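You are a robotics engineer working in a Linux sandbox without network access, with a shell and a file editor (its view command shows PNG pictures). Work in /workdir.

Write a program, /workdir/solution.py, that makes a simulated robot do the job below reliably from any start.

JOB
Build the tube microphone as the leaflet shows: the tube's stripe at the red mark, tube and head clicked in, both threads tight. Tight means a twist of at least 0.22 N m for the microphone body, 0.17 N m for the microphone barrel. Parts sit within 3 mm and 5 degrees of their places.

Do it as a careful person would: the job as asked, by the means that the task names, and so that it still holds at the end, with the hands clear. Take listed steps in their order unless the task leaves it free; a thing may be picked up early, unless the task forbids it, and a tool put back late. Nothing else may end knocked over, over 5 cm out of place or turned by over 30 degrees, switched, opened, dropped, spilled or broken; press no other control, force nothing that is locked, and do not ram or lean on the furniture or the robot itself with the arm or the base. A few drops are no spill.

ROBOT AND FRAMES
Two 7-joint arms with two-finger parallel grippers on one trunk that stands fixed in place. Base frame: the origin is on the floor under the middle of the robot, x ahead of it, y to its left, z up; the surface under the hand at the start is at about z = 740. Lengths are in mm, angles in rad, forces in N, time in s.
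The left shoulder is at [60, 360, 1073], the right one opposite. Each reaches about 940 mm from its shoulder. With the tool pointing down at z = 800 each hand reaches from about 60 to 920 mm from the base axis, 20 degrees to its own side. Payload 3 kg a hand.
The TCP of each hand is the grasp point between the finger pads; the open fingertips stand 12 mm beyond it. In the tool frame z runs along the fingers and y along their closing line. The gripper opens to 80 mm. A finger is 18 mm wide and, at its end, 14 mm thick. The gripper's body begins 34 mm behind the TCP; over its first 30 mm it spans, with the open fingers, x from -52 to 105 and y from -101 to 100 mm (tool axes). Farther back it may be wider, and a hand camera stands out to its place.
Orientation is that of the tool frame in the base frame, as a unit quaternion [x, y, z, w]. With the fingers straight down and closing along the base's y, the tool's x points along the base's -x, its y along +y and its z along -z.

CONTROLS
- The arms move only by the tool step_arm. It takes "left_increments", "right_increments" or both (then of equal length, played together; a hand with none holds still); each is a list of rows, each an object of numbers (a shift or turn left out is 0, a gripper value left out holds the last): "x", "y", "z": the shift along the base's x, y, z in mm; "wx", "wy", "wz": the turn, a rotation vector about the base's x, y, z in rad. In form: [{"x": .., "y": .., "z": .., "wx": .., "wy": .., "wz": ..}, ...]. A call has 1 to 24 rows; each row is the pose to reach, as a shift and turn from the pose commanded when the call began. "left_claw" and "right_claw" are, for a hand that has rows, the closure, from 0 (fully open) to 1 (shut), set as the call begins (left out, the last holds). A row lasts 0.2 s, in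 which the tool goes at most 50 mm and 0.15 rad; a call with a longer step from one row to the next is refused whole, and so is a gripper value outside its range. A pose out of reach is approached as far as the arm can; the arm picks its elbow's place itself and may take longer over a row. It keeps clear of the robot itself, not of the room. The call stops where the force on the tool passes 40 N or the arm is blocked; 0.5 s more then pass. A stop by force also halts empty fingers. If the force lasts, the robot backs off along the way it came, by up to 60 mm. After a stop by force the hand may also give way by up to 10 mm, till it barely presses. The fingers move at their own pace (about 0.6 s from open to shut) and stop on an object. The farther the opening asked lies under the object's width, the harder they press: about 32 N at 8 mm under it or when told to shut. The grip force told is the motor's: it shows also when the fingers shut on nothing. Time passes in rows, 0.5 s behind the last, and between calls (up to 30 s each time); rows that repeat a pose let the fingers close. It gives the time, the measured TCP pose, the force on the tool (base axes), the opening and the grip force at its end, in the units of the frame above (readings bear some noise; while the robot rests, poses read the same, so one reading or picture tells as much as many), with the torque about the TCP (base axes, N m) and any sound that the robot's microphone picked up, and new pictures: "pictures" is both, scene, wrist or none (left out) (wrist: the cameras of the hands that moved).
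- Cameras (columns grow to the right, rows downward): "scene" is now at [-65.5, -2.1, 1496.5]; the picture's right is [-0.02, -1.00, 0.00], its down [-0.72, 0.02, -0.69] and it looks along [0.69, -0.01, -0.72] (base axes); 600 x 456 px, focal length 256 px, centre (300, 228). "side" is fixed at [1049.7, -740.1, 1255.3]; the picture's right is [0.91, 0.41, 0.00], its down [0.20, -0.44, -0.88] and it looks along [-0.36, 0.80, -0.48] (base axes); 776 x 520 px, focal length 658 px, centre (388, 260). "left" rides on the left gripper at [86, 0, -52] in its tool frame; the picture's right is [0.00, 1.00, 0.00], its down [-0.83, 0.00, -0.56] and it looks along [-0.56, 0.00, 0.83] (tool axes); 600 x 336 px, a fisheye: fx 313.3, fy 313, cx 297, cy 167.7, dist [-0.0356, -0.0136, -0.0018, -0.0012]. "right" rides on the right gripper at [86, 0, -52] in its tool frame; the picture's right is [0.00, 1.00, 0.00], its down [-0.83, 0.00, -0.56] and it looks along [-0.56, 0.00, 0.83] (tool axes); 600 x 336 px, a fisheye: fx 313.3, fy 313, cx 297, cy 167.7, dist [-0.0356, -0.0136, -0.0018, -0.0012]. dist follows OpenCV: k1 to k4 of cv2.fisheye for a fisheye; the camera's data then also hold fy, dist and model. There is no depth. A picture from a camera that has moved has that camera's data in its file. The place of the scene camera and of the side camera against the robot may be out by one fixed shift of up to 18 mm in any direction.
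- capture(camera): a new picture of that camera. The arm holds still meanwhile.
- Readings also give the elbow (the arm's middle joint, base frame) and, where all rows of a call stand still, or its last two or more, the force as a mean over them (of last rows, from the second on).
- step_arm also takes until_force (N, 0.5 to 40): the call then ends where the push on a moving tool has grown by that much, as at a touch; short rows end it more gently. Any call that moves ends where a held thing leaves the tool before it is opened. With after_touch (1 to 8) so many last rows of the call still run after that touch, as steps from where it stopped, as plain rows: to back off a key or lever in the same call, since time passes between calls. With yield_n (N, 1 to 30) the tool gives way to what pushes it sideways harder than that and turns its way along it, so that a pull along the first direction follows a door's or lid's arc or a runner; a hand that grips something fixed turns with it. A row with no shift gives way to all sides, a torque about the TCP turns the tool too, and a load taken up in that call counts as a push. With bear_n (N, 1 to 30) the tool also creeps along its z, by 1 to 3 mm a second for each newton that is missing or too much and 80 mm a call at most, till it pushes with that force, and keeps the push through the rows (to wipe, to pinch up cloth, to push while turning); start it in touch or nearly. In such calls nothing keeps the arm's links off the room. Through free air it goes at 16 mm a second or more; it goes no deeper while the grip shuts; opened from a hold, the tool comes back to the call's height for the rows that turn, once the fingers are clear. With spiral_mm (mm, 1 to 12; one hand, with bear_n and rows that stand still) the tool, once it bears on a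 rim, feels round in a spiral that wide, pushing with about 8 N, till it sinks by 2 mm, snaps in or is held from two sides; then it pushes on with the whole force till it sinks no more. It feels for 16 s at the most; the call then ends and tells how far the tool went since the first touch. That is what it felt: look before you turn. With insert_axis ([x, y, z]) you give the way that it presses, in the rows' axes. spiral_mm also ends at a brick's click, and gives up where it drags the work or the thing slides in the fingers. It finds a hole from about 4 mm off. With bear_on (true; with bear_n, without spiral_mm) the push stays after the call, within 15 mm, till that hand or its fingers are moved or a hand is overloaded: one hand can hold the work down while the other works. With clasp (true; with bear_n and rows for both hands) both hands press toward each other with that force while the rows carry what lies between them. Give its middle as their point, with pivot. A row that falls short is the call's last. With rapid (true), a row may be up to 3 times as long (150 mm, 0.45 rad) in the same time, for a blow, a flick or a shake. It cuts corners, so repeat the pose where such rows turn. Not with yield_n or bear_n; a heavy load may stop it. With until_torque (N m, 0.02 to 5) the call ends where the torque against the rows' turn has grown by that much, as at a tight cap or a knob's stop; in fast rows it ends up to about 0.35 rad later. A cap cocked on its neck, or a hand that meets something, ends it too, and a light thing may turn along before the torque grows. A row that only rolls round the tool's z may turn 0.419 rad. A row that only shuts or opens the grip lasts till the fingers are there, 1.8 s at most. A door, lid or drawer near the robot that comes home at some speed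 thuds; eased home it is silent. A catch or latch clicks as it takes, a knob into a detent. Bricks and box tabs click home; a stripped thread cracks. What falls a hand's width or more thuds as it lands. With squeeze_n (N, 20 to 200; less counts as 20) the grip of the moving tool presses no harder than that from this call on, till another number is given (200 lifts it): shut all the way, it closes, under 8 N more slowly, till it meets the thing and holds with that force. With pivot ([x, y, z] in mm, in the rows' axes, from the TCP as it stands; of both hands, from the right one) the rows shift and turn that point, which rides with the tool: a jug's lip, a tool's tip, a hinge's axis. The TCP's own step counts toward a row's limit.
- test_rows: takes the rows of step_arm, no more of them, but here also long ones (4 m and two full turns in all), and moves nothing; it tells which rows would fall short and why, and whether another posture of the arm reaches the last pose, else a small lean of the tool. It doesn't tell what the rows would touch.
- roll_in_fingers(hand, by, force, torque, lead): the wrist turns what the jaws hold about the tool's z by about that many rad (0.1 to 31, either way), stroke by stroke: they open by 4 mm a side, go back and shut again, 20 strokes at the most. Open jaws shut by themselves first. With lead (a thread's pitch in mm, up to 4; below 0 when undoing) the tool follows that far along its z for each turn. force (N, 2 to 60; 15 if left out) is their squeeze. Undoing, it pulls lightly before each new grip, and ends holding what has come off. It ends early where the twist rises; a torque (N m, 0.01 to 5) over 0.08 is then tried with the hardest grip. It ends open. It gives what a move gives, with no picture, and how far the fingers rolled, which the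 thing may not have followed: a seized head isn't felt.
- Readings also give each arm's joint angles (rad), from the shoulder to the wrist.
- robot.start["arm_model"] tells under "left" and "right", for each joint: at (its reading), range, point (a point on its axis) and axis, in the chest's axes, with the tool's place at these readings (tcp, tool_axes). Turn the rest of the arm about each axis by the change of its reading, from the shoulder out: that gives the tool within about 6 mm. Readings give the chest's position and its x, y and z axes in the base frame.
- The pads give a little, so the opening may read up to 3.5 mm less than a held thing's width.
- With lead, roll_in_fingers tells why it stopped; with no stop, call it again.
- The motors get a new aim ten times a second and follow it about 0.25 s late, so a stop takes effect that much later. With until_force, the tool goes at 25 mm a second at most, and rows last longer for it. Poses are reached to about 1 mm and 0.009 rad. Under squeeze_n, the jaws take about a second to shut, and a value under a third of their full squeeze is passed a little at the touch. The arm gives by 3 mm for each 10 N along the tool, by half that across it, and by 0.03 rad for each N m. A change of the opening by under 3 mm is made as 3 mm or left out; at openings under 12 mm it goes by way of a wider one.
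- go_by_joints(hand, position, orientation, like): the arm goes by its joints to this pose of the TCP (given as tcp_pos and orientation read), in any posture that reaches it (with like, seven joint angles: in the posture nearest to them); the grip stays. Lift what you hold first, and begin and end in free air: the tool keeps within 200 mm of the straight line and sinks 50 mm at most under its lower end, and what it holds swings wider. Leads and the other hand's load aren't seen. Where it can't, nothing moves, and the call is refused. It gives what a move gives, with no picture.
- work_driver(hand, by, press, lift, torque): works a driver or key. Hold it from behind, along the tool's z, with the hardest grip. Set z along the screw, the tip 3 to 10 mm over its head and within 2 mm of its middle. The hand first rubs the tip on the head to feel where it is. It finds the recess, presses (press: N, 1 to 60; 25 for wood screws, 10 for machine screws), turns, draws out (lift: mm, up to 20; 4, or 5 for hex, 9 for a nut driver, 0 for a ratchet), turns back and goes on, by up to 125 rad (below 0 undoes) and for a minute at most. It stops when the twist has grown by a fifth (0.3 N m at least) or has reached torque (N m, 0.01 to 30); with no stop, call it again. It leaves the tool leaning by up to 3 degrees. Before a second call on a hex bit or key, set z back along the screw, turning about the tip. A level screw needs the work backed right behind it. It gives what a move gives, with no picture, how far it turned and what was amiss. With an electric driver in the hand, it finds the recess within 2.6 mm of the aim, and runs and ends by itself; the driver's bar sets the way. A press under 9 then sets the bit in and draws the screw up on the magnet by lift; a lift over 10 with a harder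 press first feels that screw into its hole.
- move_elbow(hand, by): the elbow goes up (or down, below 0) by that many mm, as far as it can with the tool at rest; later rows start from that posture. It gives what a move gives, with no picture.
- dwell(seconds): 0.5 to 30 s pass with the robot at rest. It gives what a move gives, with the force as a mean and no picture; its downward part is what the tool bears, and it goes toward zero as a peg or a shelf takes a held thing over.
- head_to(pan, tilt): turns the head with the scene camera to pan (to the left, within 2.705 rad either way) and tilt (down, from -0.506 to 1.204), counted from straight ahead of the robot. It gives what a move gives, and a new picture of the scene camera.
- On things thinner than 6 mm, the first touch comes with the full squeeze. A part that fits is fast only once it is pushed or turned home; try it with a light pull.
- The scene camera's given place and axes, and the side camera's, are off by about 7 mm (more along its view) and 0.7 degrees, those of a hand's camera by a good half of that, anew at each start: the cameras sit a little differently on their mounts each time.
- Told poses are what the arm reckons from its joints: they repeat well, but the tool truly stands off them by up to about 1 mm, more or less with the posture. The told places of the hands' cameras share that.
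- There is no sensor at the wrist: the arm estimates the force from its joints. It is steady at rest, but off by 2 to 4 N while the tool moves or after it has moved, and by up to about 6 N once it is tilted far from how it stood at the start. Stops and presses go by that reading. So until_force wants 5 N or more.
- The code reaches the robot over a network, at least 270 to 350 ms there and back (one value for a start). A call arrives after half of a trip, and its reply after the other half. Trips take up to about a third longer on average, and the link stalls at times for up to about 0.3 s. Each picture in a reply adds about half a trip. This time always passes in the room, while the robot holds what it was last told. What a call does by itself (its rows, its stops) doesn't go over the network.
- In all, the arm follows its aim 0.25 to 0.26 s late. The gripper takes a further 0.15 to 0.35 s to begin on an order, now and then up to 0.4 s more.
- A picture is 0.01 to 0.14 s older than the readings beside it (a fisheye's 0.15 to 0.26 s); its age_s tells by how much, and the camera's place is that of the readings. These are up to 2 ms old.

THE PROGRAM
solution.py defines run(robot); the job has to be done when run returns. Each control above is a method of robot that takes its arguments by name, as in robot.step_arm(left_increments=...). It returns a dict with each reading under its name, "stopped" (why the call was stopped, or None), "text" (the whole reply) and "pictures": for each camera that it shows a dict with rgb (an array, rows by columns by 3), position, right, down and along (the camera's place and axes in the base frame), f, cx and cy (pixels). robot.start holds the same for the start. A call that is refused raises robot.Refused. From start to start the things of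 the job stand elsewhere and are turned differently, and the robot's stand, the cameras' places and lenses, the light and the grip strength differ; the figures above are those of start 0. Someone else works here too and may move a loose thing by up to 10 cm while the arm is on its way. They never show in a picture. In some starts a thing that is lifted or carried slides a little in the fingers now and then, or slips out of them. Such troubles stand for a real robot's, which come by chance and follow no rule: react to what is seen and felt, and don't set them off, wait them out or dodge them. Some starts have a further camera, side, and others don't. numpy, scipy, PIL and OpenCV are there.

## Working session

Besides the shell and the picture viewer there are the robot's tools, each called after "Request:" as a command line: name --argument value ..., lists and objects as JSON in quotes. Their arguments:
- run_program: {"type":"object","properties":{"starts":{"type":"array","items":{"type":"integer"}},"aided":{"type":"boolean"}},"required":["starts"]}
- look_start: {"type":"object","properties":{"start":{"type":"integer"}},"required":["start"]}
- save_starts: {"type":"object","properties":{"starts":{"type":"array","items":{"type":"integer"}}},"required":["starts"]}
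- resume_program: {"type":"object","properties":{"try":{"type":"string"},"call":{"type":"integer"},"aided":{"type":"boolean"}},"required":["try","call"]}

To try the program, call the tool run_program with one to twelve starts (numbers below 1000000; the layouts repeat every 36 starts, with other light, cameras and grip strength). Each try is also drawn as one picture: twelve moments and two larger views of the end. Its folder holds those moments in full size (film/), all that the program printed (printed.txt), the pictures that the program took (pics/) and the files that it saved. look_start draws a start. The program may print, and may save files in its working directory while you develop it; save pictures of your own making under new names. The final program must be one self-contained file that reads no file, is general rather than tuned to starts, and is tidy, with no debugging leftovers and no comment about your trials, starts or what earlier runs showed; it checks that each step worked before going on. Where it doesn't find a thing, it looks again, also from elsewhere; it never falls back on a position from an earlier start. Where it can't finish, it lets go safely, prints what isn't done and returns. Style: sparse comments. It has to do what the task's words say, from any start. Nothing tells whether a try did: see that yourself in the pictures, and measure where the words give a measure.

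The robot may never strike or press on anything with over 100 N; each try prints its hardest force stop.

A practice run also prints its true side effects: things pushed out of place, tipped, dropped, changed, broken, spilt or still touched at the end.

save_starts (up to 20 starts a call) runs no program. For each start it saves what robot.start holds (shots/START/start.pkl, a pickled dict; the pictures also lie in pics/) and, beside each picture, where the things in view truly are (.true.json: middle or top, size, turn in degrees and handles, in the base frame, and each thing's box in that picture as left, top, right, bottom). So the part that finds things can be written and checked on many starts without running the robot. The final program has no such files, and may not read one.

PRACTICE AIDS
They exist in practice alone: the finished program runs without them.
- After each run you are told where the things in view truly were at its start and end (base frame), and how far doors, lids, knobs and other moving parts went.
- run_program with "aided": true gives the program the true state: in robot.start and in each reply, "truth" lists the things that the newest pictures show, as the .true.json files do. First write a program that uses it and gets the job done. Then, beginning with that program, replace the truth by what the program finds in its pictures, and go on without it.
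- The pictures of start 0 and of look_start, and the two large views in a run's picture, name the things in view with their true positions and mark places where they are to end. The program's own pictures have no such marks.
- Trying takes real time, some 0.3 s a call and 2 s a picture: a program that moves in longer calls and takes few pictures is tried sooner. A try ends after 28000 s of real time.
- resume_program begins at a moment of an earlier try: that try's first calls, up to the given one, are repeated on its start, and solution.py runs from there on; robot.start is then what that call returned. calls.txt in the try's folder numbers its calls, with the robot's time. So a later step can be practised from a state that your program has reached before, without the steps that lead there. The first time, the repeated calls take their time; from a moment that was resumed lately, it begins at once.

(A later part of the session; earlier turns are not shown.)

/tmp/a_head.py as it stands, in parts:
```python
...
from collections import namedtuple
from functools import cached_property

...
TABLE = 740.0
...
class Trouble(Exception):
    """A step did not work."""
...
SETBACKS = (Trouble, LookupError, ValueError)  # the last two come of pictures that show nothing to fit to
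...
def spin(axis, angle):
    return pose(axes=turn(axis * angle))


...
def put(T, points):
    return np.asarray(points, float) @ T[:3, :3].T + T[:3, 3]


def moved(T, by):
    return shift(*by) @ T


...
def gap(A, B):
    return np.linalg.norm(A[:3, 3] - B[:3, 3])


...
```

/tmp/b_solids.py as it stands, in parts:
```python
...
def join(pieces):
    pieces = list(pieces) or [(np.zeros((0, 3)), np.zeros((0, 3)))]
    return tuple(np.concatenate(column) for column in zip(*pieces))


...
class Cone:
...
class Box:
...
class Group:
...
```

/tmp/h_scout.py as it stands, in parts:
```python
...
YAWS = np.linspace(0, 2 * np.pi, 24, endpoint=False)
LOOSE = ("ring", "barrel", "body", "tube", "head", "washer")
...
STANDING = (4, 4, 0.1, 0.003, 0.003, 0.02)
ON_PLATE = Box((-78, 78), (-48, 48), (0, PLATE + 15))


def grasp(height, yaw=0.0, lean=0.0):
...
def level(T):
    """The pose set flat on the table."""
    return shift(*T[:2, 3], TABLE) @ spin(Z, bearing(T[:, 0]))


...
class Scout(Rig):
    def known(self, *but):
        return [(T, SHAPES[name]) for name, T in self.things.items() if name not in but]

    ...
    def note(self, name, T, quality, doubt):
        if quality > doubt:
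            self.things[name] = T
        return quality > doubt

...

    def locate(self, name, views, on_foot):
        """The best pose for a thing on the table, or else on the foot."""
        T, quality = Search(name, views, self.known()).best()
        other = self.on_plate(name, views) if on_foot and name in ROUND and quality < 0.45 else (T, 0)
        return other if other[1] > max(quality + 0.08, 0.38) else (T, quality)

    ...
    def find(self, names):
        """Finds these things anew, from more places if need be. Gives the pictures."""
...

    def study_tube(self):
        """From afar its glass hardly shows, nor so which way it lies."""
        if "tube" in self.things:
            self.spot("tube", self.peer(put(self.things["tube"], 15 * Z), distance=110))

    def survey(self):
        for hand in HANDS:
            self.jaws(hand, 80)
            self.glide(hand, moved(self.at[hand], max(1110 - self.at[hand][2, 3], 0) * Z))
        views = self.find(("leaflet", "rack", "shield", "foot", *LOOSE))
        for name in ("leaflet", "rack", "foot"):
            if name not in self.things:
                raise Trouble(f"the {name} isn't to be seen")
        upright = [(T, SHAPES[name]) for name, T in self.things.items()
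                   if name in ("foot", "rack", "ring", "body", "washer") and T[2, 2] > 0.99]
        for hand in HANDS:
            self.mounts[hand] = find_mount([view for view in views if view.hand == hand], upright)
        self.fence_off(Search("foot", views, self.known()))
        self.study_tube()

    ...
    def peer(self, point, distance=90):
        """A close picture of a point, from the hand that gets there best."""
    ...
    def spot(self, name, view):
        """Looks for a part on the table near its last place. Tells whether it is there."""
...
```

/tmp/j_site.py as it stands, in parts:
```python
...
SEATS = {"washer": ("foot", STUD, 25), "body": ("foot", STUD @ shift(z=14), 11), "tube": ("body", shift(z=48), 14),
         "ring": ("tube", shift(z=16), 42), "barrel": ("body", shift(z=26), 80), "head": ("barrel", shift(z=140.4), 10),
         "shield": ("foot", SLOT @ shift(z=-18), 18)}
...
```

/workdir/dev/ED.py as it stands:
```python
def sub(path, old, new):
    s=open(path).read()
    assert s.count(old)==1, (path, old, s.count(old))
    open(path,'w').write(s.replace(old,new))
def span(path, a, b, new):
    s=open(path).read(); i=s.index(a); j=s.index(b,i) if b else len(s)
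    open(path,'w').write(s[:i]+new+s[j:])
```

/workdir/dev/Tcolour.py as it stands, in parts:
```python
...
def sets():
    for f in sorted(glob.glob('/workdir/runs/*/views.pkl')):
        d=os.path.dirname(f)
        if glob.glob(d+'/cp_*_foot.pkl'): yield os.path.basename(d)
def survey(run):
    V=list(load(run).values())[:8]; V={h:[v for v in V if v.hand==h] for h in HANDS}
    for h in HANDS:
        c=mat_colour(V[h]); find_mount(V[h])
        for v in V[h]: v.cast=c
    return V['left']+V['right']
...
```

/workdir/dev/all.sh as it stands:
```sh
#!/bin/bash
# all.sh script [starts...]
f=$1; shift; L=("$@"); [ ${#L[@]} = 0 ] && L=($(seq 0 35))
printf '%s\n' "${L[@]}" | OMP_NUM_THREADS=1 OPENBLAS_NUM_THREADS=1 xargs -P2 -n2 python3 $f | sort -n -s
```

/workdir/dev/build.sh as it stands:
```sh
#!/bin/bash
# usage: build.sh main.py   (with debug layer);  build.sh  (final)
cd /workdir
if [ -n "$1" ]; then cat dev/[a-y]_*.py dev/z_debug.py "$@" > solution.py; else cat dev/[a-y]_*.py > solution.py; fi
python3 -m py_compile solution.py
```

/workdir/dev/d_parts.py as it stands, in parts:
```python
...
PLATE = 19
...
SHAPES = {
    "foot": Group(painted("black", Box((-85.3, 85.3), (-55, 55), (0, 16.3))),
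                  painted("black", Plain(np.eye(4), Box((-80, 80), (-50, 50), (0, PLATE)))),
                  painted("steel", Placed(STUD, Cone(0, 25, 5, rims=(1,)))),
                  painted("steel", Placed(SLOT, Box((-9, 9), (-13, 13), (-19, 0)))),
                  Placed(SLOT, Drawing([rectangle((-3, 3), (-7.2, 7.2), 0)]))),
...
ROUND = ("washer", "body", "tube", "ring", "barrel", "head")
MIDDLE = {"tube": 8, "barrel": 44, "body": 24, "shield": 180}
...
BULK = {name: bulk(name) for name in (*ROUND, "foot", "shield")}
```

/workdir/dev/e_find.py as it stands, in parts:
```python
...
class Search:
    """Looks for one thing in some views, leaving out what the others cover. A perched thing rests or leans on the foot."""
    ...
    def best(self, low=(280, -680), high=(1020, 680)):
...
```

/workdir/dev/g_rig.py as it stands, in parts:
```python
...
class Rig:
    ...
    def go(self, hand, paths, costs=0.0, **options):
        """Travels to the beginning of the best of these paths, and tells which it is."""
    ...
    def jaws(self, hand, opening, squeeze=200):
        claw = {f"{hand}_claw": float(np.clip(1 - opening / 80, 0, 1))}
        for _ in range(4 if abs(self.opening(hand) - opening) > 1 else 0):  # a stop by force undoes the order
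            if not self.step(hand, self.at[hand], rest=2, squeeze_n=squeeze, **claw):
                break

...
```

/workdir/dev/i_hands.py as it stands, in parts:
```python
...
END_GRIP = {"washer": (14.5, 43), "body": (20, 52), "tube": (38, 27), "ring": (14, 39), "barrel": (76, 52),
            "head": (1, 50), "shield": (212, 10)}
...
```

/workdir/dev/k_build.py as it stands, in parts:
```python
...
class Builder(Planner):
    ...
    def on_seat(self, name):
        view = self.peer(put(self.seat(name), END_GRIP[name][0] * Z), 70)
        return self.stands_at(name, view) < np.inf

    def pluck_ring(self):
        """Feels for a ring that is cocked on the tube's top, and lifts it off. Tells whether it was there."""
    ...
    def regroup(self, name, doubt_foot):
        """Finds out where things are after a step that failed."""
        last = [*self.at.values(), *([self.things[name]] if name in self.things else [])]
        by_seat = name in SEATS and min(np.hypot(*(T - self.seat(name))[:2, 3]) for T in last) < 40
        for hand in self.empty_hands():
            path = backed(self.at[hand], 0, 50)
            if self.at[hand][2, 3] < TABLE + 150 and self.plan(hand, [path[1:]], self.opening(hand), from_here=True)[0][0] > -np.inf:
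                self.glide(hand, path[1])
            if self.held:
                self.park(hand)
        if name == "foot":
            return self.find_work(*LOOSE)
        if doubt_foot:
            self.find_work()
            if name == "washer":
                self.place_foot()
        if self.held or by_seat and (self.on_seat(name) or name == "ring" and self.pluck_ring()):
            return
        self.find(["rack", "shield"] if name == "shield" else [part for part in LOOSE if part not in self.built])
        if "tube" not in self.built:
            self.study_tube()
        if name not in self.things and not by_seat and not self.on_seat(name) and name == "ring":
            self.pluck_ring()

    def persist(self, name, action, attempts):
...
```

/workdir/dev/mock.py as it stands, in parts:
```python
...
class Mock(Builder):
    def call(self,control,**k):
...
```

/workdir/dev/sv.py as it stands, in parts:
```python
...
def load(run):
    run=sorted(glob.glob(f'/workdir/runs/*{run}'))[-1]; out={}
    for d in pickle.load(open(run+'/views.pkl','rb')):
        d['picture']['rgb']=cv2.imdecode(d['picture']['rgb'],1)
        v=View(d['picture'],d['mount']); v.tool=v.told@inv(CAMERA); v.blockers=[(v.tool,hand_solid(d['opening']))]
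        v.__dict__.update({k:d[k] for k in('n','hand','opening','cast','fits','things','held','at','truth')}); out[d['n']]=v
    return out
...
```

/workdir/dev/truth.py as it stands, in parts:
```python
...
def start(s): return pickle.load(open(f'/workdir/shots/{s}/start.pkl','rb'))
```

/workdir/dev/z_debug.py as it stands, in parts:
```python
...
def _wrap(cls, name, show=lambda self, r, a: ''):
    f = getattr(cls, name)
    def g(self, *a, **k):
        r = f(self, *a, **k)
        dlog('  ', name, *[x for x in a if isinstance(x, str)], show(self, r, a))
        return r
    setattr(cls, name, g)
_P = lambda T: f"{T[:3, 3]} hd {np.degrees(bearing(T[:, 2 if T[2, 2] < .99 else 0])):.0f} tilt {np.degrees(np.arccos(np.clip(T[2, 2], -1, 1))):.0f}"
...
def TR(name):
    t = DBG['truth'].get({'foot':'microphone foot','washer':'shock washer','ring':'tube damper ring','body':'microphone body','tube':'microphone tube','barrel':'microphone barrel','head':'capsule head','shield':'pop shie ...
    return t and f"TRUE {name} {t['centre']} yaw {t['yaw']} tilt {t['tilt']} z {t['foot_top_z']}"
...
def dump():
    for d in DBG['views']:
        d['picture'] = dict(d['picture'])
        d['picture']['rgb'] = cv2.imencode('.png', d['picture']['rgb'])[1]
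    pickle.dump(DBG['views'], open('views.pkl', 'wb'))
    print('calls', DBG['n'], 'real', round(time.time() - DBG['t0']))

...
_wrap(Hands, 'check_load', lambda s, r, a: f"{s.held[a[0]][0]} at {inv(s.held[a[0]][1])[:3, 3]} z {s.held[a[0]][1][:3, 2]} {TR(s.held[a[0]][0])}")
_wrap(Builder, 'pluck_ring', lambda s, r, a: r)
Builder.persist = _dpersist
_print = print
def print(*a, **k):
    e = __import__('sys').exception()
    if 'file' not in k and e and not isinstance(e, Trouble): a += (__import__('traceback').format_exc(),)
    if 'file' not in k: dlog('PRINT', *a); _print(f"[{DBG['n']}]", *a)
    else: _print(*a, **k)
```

```bash
cd /workdir/dev; cat > Tfalse.py <<'E'
exec(open('/workdir/dev/Tcolour.py').read().split("\nif __name__=='__main__':\n  for run")[0])
runs=[r for r in sets() if r[:3] in sys.argv[2:]]
for run in runs[int(sys.argv[1])::2]:
    st=pickle.load(open(glob.glob(f'/workdir/runs/{run}/cp_*_foot.pkl')[0],'rb')); V=survey(run); out=[]
    others=[(T,SHAPES[n]) for n,T in st['things'].items()]
    for n in ('body','head','tube','barrel','washer'):
        T,q=Search(n,V,others).best(); near=min(st['things'],key=lambda k:gap(st['things'][k],T))
        out.append(f"{n} {q:.2f}"+(f" ({T[0,3]:.0f},{T[1,3]:.0f} {near} {gap(st['things'][near],T):.0f})" if q>0.17 else ''))
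    print(run,' | '.join(out),flush=True)
E
(OMP_NUM_THREADS=1 timeout 560 python3 Tfalse.py 0 055 057 068 070 > /tmp/w0 2>&1 &  OMP_NUM_THREADS=1 timeout 560 python3 Tfalse.py 1 055 057 068 070 > /tmp/w1 2>&1; wait); cat /tmp/w0 /tmp/w1
```

```text
055_start312 body 0.36 (274,-364 leaflet 307) | head 0.21 (275,207 leaflet 327) | tube 0.20 (838,-52 ring 21) | barrel 0.23 (278,-369 leaflet 306) | washer 0.36 (944,509 shield 380)
055_start314 body 0.21 (309,298 leaflet 209) | head 0.27 (552,256 tube 34) | tube 0.33 (578,173 ring 18) | barrel 0.29 (256,-179 leaflet 311) | washer 0.35 (770,680 head 235)
055_start316 body 0.14 | head 0.19 (588,93 tube 21) | tube 0.30 (538,80 ring 20) | barrel 0.38 (239,230 ring 329) | washer 0.26 (945,572 head 383)
055_start318 body 0.19 (534,93 body 48) | head 0.24 (542,236 tube 22) | tube 0.29 (599,86 ring 19) | barrel 0.21 (437,-490 washer 378) | washer 0.35 (946,623 shield 429)
055_start320 body 0.22 (322,10 leaflet 137) | head 0.19 (274,422 tube 244) | tube 0.31 (730,224 ring 23) | barrel 0.26 (260,134 tube 177) | washer 0.30 (929,553 ring 371)
055_start322 body 0.18 (767,-317 tube 25) | head 0.23 (716,-300 tube 59) | tube 0.25 (582,16 ring 19) | barrel 0.20 (848,391 barrel 328) | washer 0.20 (1018,-496 tube 302)
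057_start303 body 0.20 (612,395 shield 37) | head 0.22 (486,328 tube 40) | tube 0.22 (658,163 ring 19) | barrel 0.19 (441,-483 body 341) | washer 0.29 (755,602 head 257)
057_start323 body 0.22 (626,31 barrel 81) | head 0.18 (555,243 ring 33) | tube 0.29 (564,256 ring 19) | barrel 0.16 | washer 0.32 (743,682 shield 253)
057_start325 body 0.20 (597,-78 body 48) | head 0.16 | tube 0.25 (497,196 ring 21) | barrel 0.32 (247,226 ring 249) | washer 0.32 (937,520 head 385)
057_start327 body 0.13 | head 0.18 (763,191 ring 43) | tube 0.26 (748,214 ring 22) | barrel 0.19 (436,-544 washer 355) | washer 0.31 (938,564 ring 386)
057_start329 body 0.16 | head 0.17 | tube 0.27 (745,-635 head 189) | barrel 0.23 (849,489 leaflet 456) | washer 0.21 (1020,-485 shield 327)
057_start339 body 0.21 (666,-224 body 48) | head 0.16 | tube 0.26 (653,177 ring 20) | barrel 0.30 (620,-34 barrel 1) | washer 0.30 (932,601 foot 374)
068_start383 body 0.27 (288,-166 leaflet 293) | head 0.21 (676,323 tube 34) | tube 0.26 (573,34 ring 20) | barrel 0.24 (314,-157 leaflet 271) | washer 0.37 (776,669 shield 303)
070_start391 body 0.16 | head 0.20 (771,656 shield 288) | tube 0.28 (726,264 ring 23) | barrel 0.19 (439,-439 barrel 265) | washer 0.39 (774,671 shield 301)
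055_start313 body 0.19 (651,114 body 48) | head 0.20 (699,-238 tube 38) | tube 0.24 (740,-668 shield 236) | barrel 0.20 (896,433 leaflet 400) | washer 0.28 (509,-652 shield 334)
055_start315 body 0.15 | head 0.10 | tube 0.27 (539,-285 ring 18) | barrel 0.19 (799,522 washer 192) | washer 0.29 (984,-446 shield 343)
055_start317 body 0.18 (547,-57 body 48) | head 0.19 (796,428 barrel 296) | tube 0.20 (704,-651 shield 223) | barrel 0.19 (803,439 barrel 311) | washer 0.25 (980,-493 shield 326)
055_start319 body 0.22 (288,-682 barrel 509) | head 0.16 | tube 0.30 (732,279 ring 18) | barrel 0.20 (433,-440 barrel 270) | washer 0.38 (773,672 shield 302)
055_start321 body 0.18 (582,-172 barrel 85) | head 0.31 (662,430 head 1) | tube 0.21 (701,187 ring 21) | barrel 0.33 (247,-119 leaflet 314) | washer 0.36 (767,683 shield 267)
055_start339 body 0.21 (667,-223 body 48) | head 0.20 (276,-412 body 434) | tube 0.22 (655,175 ring 19) | barrel 0.19 (449,-488 body 343) | washer 0.25 (938,602 foot 376)
057_start322 body 0.17 (767,-314 tube 28) | head 0.18 (716,-300 tube 59) | tube 0.23 (583,0 ring 20) | barrel 0.19 (851,391 barrel 329) | washer 0.18 (1019,-504 tube 308)
057_start324 body 0.28 (716,-365 barrel 81) | head 0.20 (655,166 tube 21) | tube 0.27 (493,64 ring 20) | barrel 0.17 | washer 0.26 (920,544 shield 390)
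057_start326 body 0.20 (679,-321 barrel 81) | head 0.16 | tube 0.28 (812,43 ring 20) | barrel 0.22 (441,-544 body 219) | washer 0.32 (931,544 head 377)
057_start328 body 0.18 (621,114 barrel 78) | head 0.21 (277,-367 washer 406) | tube 0.29 (514,223 ring 19) | barrel 0.20 (440,-439 washer 378) | washer 0.34 (766,673 shield 297)
057_start330 body 0.19 (449,84 barrel 84) | head 0.20 (1005,-546 shield 340) | tube 0.26 (587,-126 ring 23) | barrel 0.22 (851,490 foot 439) | washer 0.20 (1013,-480 shield 320)
057_start5 body 0.18 (646,118 barrel 77) | head 0.22 (690,-452 head 0) | tube 0.26 (739,-149 ring 18) | barrel 0.20 (847,482 leaflet 451) | washer 0.20 (1016,-486 shield 325)
068_start389 body 0.23 (624,99 barrel 82) | head 0.16 | tube 0.30 (452,-94 ring 20) | barrel 0.28 (618,91 barrel 88) | washer 0.28 (990,-489 shield 336)
070_start399 body 0.21 (649,-11 body 48) | head 0.28 (583,134 tube 35) | tube 0.33 (744,212 ring 23) | barrel 0.18 (469,-538 washer 334) | washer 0.30 (944,569 ring 395)
```

```bash
cd /workdir/dev; python3 - <<'E'
from ED import *
f='h_scout.py'
sub(f,'''ON_PLATE = Box((-78, 78), (-48, 48), (0, PLATE + 15))
''','''ON_PLATE = Box((-78, 78), (-48, 48), (0, PLATE + 15))
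RULED_OUT = Group(Cone(0, 50, 60))
''')
sub(f,'''    def locate(self, name, views, on_foot):
''','''    def locate(self, name, views, on_foot, ruled_out=()):
''')
sub(f,'''        T, quality = Search(name, views, self.known()).best()
''','''        T, quality = Search(name, views, [*self.known(), *ruled_out]).best()
''')
span(f,'    def study_tube(self):','    def survey(self):','''    def confirm(self, name, views):
        """Looks closely at a part that was found from afar, and if it isn't there, at the next likeliest places."""
        first, ruled_out = self.things.get(name), []
        while name in self.things:
            T = self.things[name]
            with suppress(Trouble):
                if name not in ROUND or self.spot(name, self.peer(put(T, BULK[name][:, :3]).mean(0), distance=110)):
                    return True
            del self.things[name]
            ruled_out.append((level(T), RULED_OUT))
            if len(ruled_out) < 4:
                self.note(name, *self.locate(name, views, True, ruled_out), 0.18)
        if first is not None:
            self.things[name] = first
        return False

''')
sub(f,'''        self.study_tube()
''','''        self.confirm("tube", views)  # from afar its glass hardly shows, nor so which way it lies
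''')
sub('a_head.py','''from functools''','''from contextlib import suppress
from functools''')
f='k_build.py'
sub(f,'''        self.find(["rack", "shield"] if name == "shield" else [part for part in LOOSE if part not in self.built])
        if "tube" not in self.built:
            self.study_tube()
        if name not in self.things and not by_seat and not self.on_seat(name) and name == "ring":
            self.pluck_ring()
''','''        views = self.find(["rack", "shield"] if name == "shield" else [part for part in LOOSE if part not in self.built])
        if name in ("washer", "body"):
            self.confirm("tube", views)
        if not self.confirm(name, views) and not by_seat and not self.on_seat(name) and name == "ring":
            self.pluck_ring()
''')
sub('mock.py','''self.study_tube()''','''self.confirm('tube',[])''')
sub('z_debug.py','''_wrap(Builder, 'pluck_ring', lambda s, r, a: r)''','''_wrap(Builder, 'pluck_ring', lambda s, r, a: r)
_wrap(Scout, 'confirm', lambda s, r, a: f"{r} {a[0] in s.things and _P(s.things[a[0]])} {TR(a[0])}"); _wrap(Hands, 'lower')''')
E
python3 - <<'E'
exec(open('/workdir/dev/dv.py').read())
print({n:BULK[n][:,:3].mean(0) for n in BULK})
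E
sed -n '/def survey/,/def fence_off/p' h_scout.py
```

```text
{'washer': array([ 0.,  0., 10.]), 'body': array([ 0.  ,  0.  , 22.07]), 'tube': array([ 0.  ,  0.  , 26.02]), 'ring': array([0., 0., 5.]), 'barrel': array([ 0.  ,  0.  , 55.06]), 'head': array([ 0.  ,  0.  , -5.33]), 'foot': array([ 1.47,  0.  , 10.81]), 'shield': array([  0.,   0., 158.])}
    def survey(self):
        for hand in HANDS:
            self.jaws(hand, 80)
            self.glide(hand, moved(self.at[hand], max(1110 - self.at[hand][2, 3], 0) * Z))
        views = self.find(("leaflet", "rack", "shield", "foot", *LOOSE))
        for name in ("leaflet", "rack", "foot"):
            if name not in self.things:
                raise Trouble(f"the {name} isn't to be seen")
        upright = [(T, SHAPES[name]) for name, T in self.things.items()
                   if name in ("foot", "rack", "ring", "body", "washer") and T[2, 2] > 0.99]
        for hand in HANDS:
            self.mounts[hand] = find_mount([view for view in views if view.hand == hand], upright)
        self.fence_off(Search("foot", views, self.known()))
        self.confirm("tube", views)  # from afar its glass hardly shows, nor so which way it lies

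    def fence_off(self, search):
```

```bash
cd /workdir/dev; python3 - <<'E'
from ED import *
sub('h_scout.py','put(T, BULK[name][:, :3]).mean(0), distance=110','put(T, MIDDLE.get(name, 0) * Z), distance=110')
E
cat > main_z.py <<'E'
# recovery test: the harness itself lets parts go from a few centimetres up
def run(robot):
    job = Builder(robot)
    R = np.random.default_rng(int(robot.start['left_tcp_pos'][0]*10))
    todo = {'body', str(R.choice(['washer', 'ring', 'barrel', 'head']))}
    take = job.take
    def dropping(name, users):
        hand = take(name, users)
        if name in todo:
            todo.discard(name)
            at = job.at[hand]
            paths = [[moved(at @ spin(Z, a) @ spin(Y, R.choice([-1, 1]) * R.uniform(0.6, 0.9)), (*R.normal(0, 25, 2), TABLE + 85 + END_GRIP[name][0] - at[2, 3]))] for a in YAWS]
            try: job.go(hand, paths, R.uniform(0, 1, len(paths)))
            except Trouble as e: print('no tilt', e); return hand
            del job.held[hand]
            job.jaws(hand, 80); job.call('dwell', seconds=2)
            raise Trouble(f'TEST DROP of the {name}')
        return hand
    job.take = dropping
    try:
        for action in (job.build, job.empty, job.unload, job.withdraw):
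            try: action()
            except SETBACKS as trouble: print(f"Stopped: {trouble}.")
        missing = [name for name in SEATS if name not in job.built]
        print(f"Not fitted: {', '.join(missing)}." if missing else "The microphone is built.")
    finally: dump()
E
./all.sh mock.py 3 31 8 17; ./build.sh dev/main_z.py
```

```text
 3 23 295 d23.0(3s) | Bs+5 | Bt-2 | d2.0(8s) | Bt-2 | Bs+12 | d0.0(2s)
 8 10 233 d0.0(1s)
17 10 246 d0.0(1s)
31 19 251 d1.0(8s) | Bs+2 | d0.0(2s)
```

Request:
run_program --starts '[399,391,360,364,285,377,309,298,380,386,393,397]' --aided true

```text
start 399: the program crashed; ended at 74 s after 26 calls; force stops 0; side effects: none; picture: runs/071_start399/film.png
truly, at the start (base frame, mm): microphone foot middle [852.0, -262.0, 762.0], turned 180.0 degrees; shock washer middle [630.0, -247.0, 747.0], turned 70.0 degrees; tube damper ring middle [752.0, 222.0, 746.0], turned 68.0 degrees; pop shield middle [590.0, 332.0, 852.0], turned 90.0 degrees; microphone body middle [649.0, -13.0, 764.0], turned 39.0 degrees; microphone tube middle [589.0, 117.0, 756.0], turned 115.0 degrees; microphone barrel middle [794.0, -8.0, 766.0], turned -177.0 degrees; capsule head middle [449.0, 326.0, 765.0], turned -52.0 degrees; drum head middle [440.0, -655.0, 809.0], turned -90.0 degrees; leaflet middle [363.0, -35.0, 873.0], turned 93.0 degrees
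truly, at the end (base frame, mm): microphone foot middle [852.0, -262.0, 762.0], turned 180.0 degrees; shock washer middle [630.0, -247.0, 747.0], turned 70.0 degrees; tube damper ring middle [752.0, 222.0, 746.0], turned 68.0 degrees; pop shield middle [590.0, 332.0, 852.0], turned 90.0 degrees; microphone body middle [649.0, -13.0, 764.0], turned 39.0 degrees; microphone tube middle [589.0, 117.0, 756.0], turned 115.0 degrees; microphone barrel middle [794.0, -8.0, 766.0], turned -177.0 degrees; capsule head middle [449.0, 326.0, 765.0], turned -52.0 degrees; leaflet middle [363.0, -35.0, 873.0], turned 93.0 degrees
"foot", self.place_foot, 4)
    ~~~~~~~~~~~~^^^^^^^^^^^^^^^^^^^^^^^^^^^^
  File "solution.py", line 2212, in _dpersist
    checkpoint(self, name); r = _persist(self, name, *a); dlog('DONE', name, r, TR(name)); return r
    ~~~~~~~~~~^^^^^^^^^^^^
  File "solution.py", line 2183, in checkpoint
    pickle.dump({k: v for k, v in job.__dict__.items() if k not in ('robot', 'reading', 'fences')} | dict(n=DBG['n'], fence_ends=[b.ends for b in job.fences], reading={k: v for k, v in job.reading.items() if k != 'pictures'}, arms=None, model={k: job.reading.get(k) for k in ('arm_model', 'chest position')}), open(f'cp_{DBG["n"]}_{tag}.pkl', 'wb'))
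    ~~~~~~~~~~~^^^^^^^^^^^^^^^^^^^^^^^^^^^^^^^^^^^^^^^^^^^^^^^^^^^^^^^^^^^^^^^^^^^^^^^^^^^^^^^^^^^^^^^^^^^^^^^^^^^^^^^^^^^^^^^^^^^^^^^^^^^^^^^^^^^^^^^^^^^^^^^^^^^^^^^^^^^^^^^^^^^^^^^^^^^^^^^^^^^^^^^^^^^^^^^^^^^^^^^^^^^^^^^^^^^^^^^^^^^^^^^^^^^^^^^^^^^^^^^^^^^^^^^^^^^^^^^^^^^^^^^^^^^^^^^^^^^^^^^^^^^^^^^^^^^^^^^^^^^^^^^^^^^^^^^^^^^^^^^^^^^^^^^^^^^^^^
AttributeError: Can't get local object 'run.<locals>.dropping'

Traceback (most recent call last):
  File "solution.py", line 2245, in run
    try: action()
         ~~~~~~^^
  File "solution.py", line 2093, in build
    self.persist("foot", self.place_foot, 4)
    ~~~~~~~~~~~~^^^^^^^^^^^^^^^^^^^^^^^^^^^^
  File "solution.py", line 2212, in _dpersist
    checkpoint(self, name); r = _persist(self, name, *a); dlog('DONE', name, r, TR(name)); return r
    ~~~~~~~~~~^^^^^^^^^^^^
  File "solution.py", line 2183, in checkpoint
    pickle.dump({k: v for k, v in job.__dict__.items() if k not in ('robot', 'reading', 'fences')} | dict(n=DBG['n'], fence_ends=[b.ends for b in job.fences], reading={k: v for k, v in job.reading.items() if k != 'pictures'}, arms=None, model={k: job.reading.get(k) for k in ('arm_model', 'chest position')}), open(f'cp_{DBG["n"]}_{tag}.pkl', 'wb'))
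    ~~~~~~~~~~~^^^^^^^^^^^^^^^^^^^^^^^^^^^^^^^^^^^^^^^^^^^^^^^^^^^^^^^^^^^^^^^^^^^^^^^^^^^^^^^^^^^^^^^^^^^^^^^^^^^^^^^^^^^^^^^^^^^^^^^^^^^^^^^^^^^^^^^^^^^^^^^^^^^^^^^^^^^^^^^^^^^^^^^^^^^^^^^^^^^^^^^^^^^^^^^^^^^^^^^^^^^^^^^^^^^^^^^^^^^^^^^^^^^^^^^^^^^^^^^^^^^^^^^^^^^^^^^^^^^^^^^^^^^^^^^^^^^^^^^^^^^^^^^^^^^^^^^^^^^^^^^^^^^^^^^^^^^^^^^^^^^^^^^^^^^^^^
AttributeError: Can't get local object 'run.<locals>.dropping'

start 391: the program crashed; ended at 79 s after 28 calls; force stops 0; side effects: none; picture: runs/071_start391/film.png
truly, at the start (base frame, mm): microphone foot middle [572.0, 37.0, 762.0], turned -87.0 degrees; shock washer middle [733.0, -64.0, 747.0], turned 120.0 degrees; tube damper ring middle [730.0, 276.0, 746.0], turned 52.0 degrees; pop shield middle [590.0, 432.0, 852.0], turned 90.0 degrees; microphone body middle [731.0, 119.0, 764.0], turned 159.0 degrees; microphone tube middle [600.0, 203.0, 756.0], turned 61.0 degrees; microphone barrel middle [696.0, -322.0, 766.0], turned -93.0 degrees; capsule head middle [505.0, 242.0, 765.0], turned -149.0 degrees; leaflet middle [364.0, 38.0, 873.0], turned 93.0 degrees; drum head middle [440.0, -555.0, 809.0], turned -90.0 degrees
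truly, at the end (base frame, mm): microphone foot middle [572.0, 37.0, 762.0], turned -87.0 degrees; shock washer middle [733.0, -64.0, 747.0], turned 120.0 degrees; tube damper ring middle [730.0, 276.0, 746.0], turned 52.0 degrees; pop shield middle [590.0, 432.0, 852.0], turned 90.0 degrees; microphone body middle [731.0, 119.0, 764.0], turned 159.0 degrees; microphone tube middle [600.0, 203.0, 756.0], turned 61.0 degrees; microphone barrel middle [696.0, -322.0, 766.0], turned -93.0 degrees; capsule head middle [505.0, 242.0, 765.0], turned -149.0 degrees; leaflet middle [364.0, 38.0, 873.0], turned 93.0 degrees; drum head middle [440.0, -555.0, 809.0], turned -90.0 degrees
"foot", self.place_foot, 4)
    ~~~~~~~~~~~~^^^^^^^^^^^^^^^^^^^^^^^^^^^^
  File "solution.py", line 2212, in _dpersist
    checkpoint(self, name); r = _persist(self, name, *a); dlog('DONE', name, r, TR(name)); return r
    ~~~~~~~~~~^^^^^^^^^^^^
  File "solution.py", line 2183, in checkpoint
    pickle.dump({k: v for k, v in job.__dict__.items() if k not in ('robot', 'reading', 'fences')} | dict(n=DBG['n'], fence_ends=[b.ends for b in job.fences], reading={k: v for k, v in job.reading.items() if k != 'pictures'}, arms=None, model={k: job.reading.get(k) for k in ('arm_model', 'chest position')}), open(f'cp_{DBG["n"]}_{tag}.pkl', 'wb'))
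    ~~~~~~~~~~~^^^^^^^^^^^^^^^^^^^^^^^^^^^^^^^^^^^^^^^^^^^^^^^^^^^^^^^^^^^^^^^^^^^^^^^^^^^^^^^^^^^^^^^^^^^^^^^^^^^^^^^^^^^^^^^^^^^^^^^^^^^^^^^^^^^^^^^^^^^^^^^^^^^^^^^^^^^^^^^^^^^^^^^^^^^^^^^^^^^^^^^^^^^^^^^^^^^^^^^^^^^^^^^^^^^^^^^^^^^^^^^^^^^^^^^^^^^^^^^^^^^^^^^^^^^^^^^^^^^^^^^^^^^^^^^^^^^^^^^^^^^^^^^^^^^^^^^^^^^^^^^^^^^^^^^^^^^^^^^^^^^^^^^^^^^^^^
AttributeError: Can't get local object 'run.<locals>.dropping'

Traceback (most recent call last):
  File "solution.py", line 2245, in run
    try: action()
         ~~~~~~^^
  File "solution.py", line 2093, in build
    self.persist("foot", self.place_foot, 4)
    ~~~~~~~~~~~~^^^^^^^^^^^^^^^^^^^^^^^^^^^^
  File "solution.py", line 2212, in _dpersist
    checkpoint(self, name); r = _persist(self, name, *a); dlog('DONE', name, r, TR(name)); return r
    ~~~~~~~~~~^^^^^^^^^^^^
  File "solution.py", line 2183, in checkpoint
    pickle.dump({k: v for k, v in job.__dict__.items() if k not in ('robot', 'reading', 'fences')} | dict(n=DBG['n'], fence_ends=[b.ends for b in job.fences], reading={k: v for k, v in job.reading.items() if k != 'pictures'}, arms=None, model={k: job.reading.get(k) for k in ('arm_model', 'chest position')}), open(f'cp_{DBG["n"]}_{tag}.pkl', 'wb'))
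    ~~~~~~~~~~~^^^^^^^^^^^^^^^^^^^^^^^^^^^^^^^^^^^^^^^^^^^^^^^^^^^^^^^^^^^^^^^^^^^^^^^^^^^^^^^^^^^^^^^^^^^^^^^^^^^^^^^^^^^^^^^^^^^^^^^^^^^^^^^^^^^^^^^^^^^^^^^^^^^^^^^^^^^^^^^^^^^^^^^^^^^^^^^^^^^^^^^^^^^^^^^^^^^^^^^^^^^^^^^^^^^^^^^^^^^^^^^^^^^^^^^^^^^^^^^^^^^^^^^^^^^^^^^^^^^^^^^^^^^^^^^^^^^^^^^^^^^^^^^^^^^^^^^^^^^^^^^^^^^^^^^^^^^^^^^^^^^^^^^^^^^^^^
AttributeError: Can't get local object 'run.<locals>.dropping'

start 360: the program crashed; ended at 154 s after 49 calls; force stops 0; side effects: none; picture: runs/071_start360/film.png
truly, at the start (base frame, mm): microphone foot middle [775.0, 28.0, 762.0], turned -165.0 degrees; shock washer middle [643.0, -176.0, 747.0], turned -14.0 degrees; tube damper ring middle [498.0, 58.0, 746.0], turned 52.0 degrees; pop shield middle [590.0, 332.0, 852.0], turned 90.0 degrees; microphone body middle [542.0, -238.0, 764.0], turned 93.0 degrees; microphone tube middle [656.0, 166.0, 756.0], turned -23.0 degrees; microphone barrel middle [692.0, -355.0, 766.0], turned 154.0 degrees; capsule head middle [531.0, 222.0, 760.0], turned -154.0 degrees; leaflet middle [356.0, -42.0, 873.0], turned 90.0 degrees; drum head middle [440.0, -655.0, 809.0], turned -90.0 degrees
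truly, at the end (base frame, mm): microphone foot middle [775.0, 28.0, 762.0], turned -165.0 degrees; shock washer middle [643.0, -176.0, 747.0], turned -14.0 degrees; tube damper ring middle [498.0, 58.0, 746.0], turned 52.0 degrees; pop shield middle [590.0, 332.0, 852.0], turned 90.0 degrees; microphone body middle [542.0, -238.0, 764.0], turned 93.0 degrees; microphone tube middle [656.0, 166.0, 756.0], turned -23.0 degrees; microphone barrel middle [692.0, -355.0, 766.0], turned 154.0 degrees; capsule head middle [531.0, 222.0, 760.0], turned -154.0 degrees; leaflet middle [356.0, -42.0, 873.0], turned 90.0 degrees
"foot", self.place_foot, 4)
    ~~~~~~~~~~~~^^^^^^^^^^^^^^^^^^^^^^^^^^^^
  File "solution.py", line 2212, in _dpersist
    checkpoint(self, name); r = _persist(self, name, *a); dlog('DONE', name, r, TR(name)); return r
    ~~~~~~~~~~^^^^^^^^^^^^
  File "solution.py", line 2183, in checkpoint
    pickle.dump({k: v for k, v in job.__dict__.items() if k not in ('robot', 'reading', 'fences')} | dict(n=DBG['n'], fence_ends=[b.ends for b in job.fences], reading={k: v for k, v in job.reading.items() if k != 'pictures'}, arms=None, model={k: job.reading.get(k) for k in ('arm_model', 'chest position')}), open(f'cp_{DBG["n"]}_{tag}.pkl', 'wb'))
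    ~~~~~~~~~~~^^^^^^^^^^^^^^^^^^^^^^^^^^^^^^^^^^^^^^^^^^^^^^^^^^^^^^^^^^^^^^^^^^^^^^^^^^^^^^^^^^^^^^^^^^^^^^^^^^^^^^^^^^^^^^^^^^^^^^^^^^^^^^^^^^^^^^^^^^^^^^^^^^^^^^^^^^^^^^^^^^^^^^^^^^^^^^^^^^^^^^^^^^^^^^^^^^^^^^^^^^^^^^^^^^^^^^^^^^^^^^^^^^^^^^^^^^^^^^^^^^^^^^^^^^^^^^^^^^^^^^^^^^^^^^^^^^^^^^^^^^^^^^^^^^^^^^^^^^^^^^^^^^^^^^^^^^^^^^^^^^^^^^^^^^^^^^
AttributeError: Can't get local object 'run.<locals>.dropping'

Traceback (most recent call last):
  File "solution.py", line 2245, in run
    try: action()
         ~~~~~~^^
  File "solution.py", line 2093, in build
    self.persist("foot", self.place_foot, 4)
    ~~~~~~~~~~~~^^^^^^^^^^^^^^^^^^^^^^^^^^^^
  File "solution.py", line 2212, in _dpersist
    checkpoint(self, name); r = _persist(self, name, *a); dlog('DONE', name, r, TR(name)); return r
    ~~~~~~~~~~^^^^^^^^^^^^
  File "solution.py", line 2183, in checkpoint
    pickle.dump({k: v for k, v in job.__dict__.items() if k not in ('robot', 'reading', 'fences')} | dict(n=DBG['n'], fence_ends=[b.ends for b in job.fences], reading={k: v for k, v in job.reading.items() if k != 'pictures'}, arms=None, model={k: job.reading.get(k) for k in ('arm_model', 'chest position')}), open(f'cp_{DBG["n"]}_{tag}.pkl', 'wb'))
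    ~~~~~~~~~~~^^^^^^^^^^^^^^^^^^^^^^^^^^^^^^^^^^^^^^^^^^^^^^^^^^^^^^^^^^^^^^^^^^^^^^^^^^^^^^^^^^^^^^^^^^^^^^^^^^^^^^^^^^^^^^^^^^^^^^^^^^^^^^^^^^^^^^^^^^^^^^^^^^^^^^^^^^^^^^^^^^^^^^^^^^^^^^^^^^^^^^^^^^^^^^^^^^^^^^^^^^^^^^^^^^^^^^^^^^^^^^^^^^^^^^^^^^^^^^^^^^^^^^^^^^^^^^^^^^^^^^^^^^^^^^^^^^^^^^^^^^^^^^^^^^^^^^^^^^^^^^^^^^^^^^^^^^^^^^^^^^^^^^^^^^^^^^
AttributeError: Can't get local object 'run.<locals>.dropping'

start 364: the program crashed; ended at 83 s after 29 calls; force stops 0; side effects: none; picture: runs/071_start364/film.png
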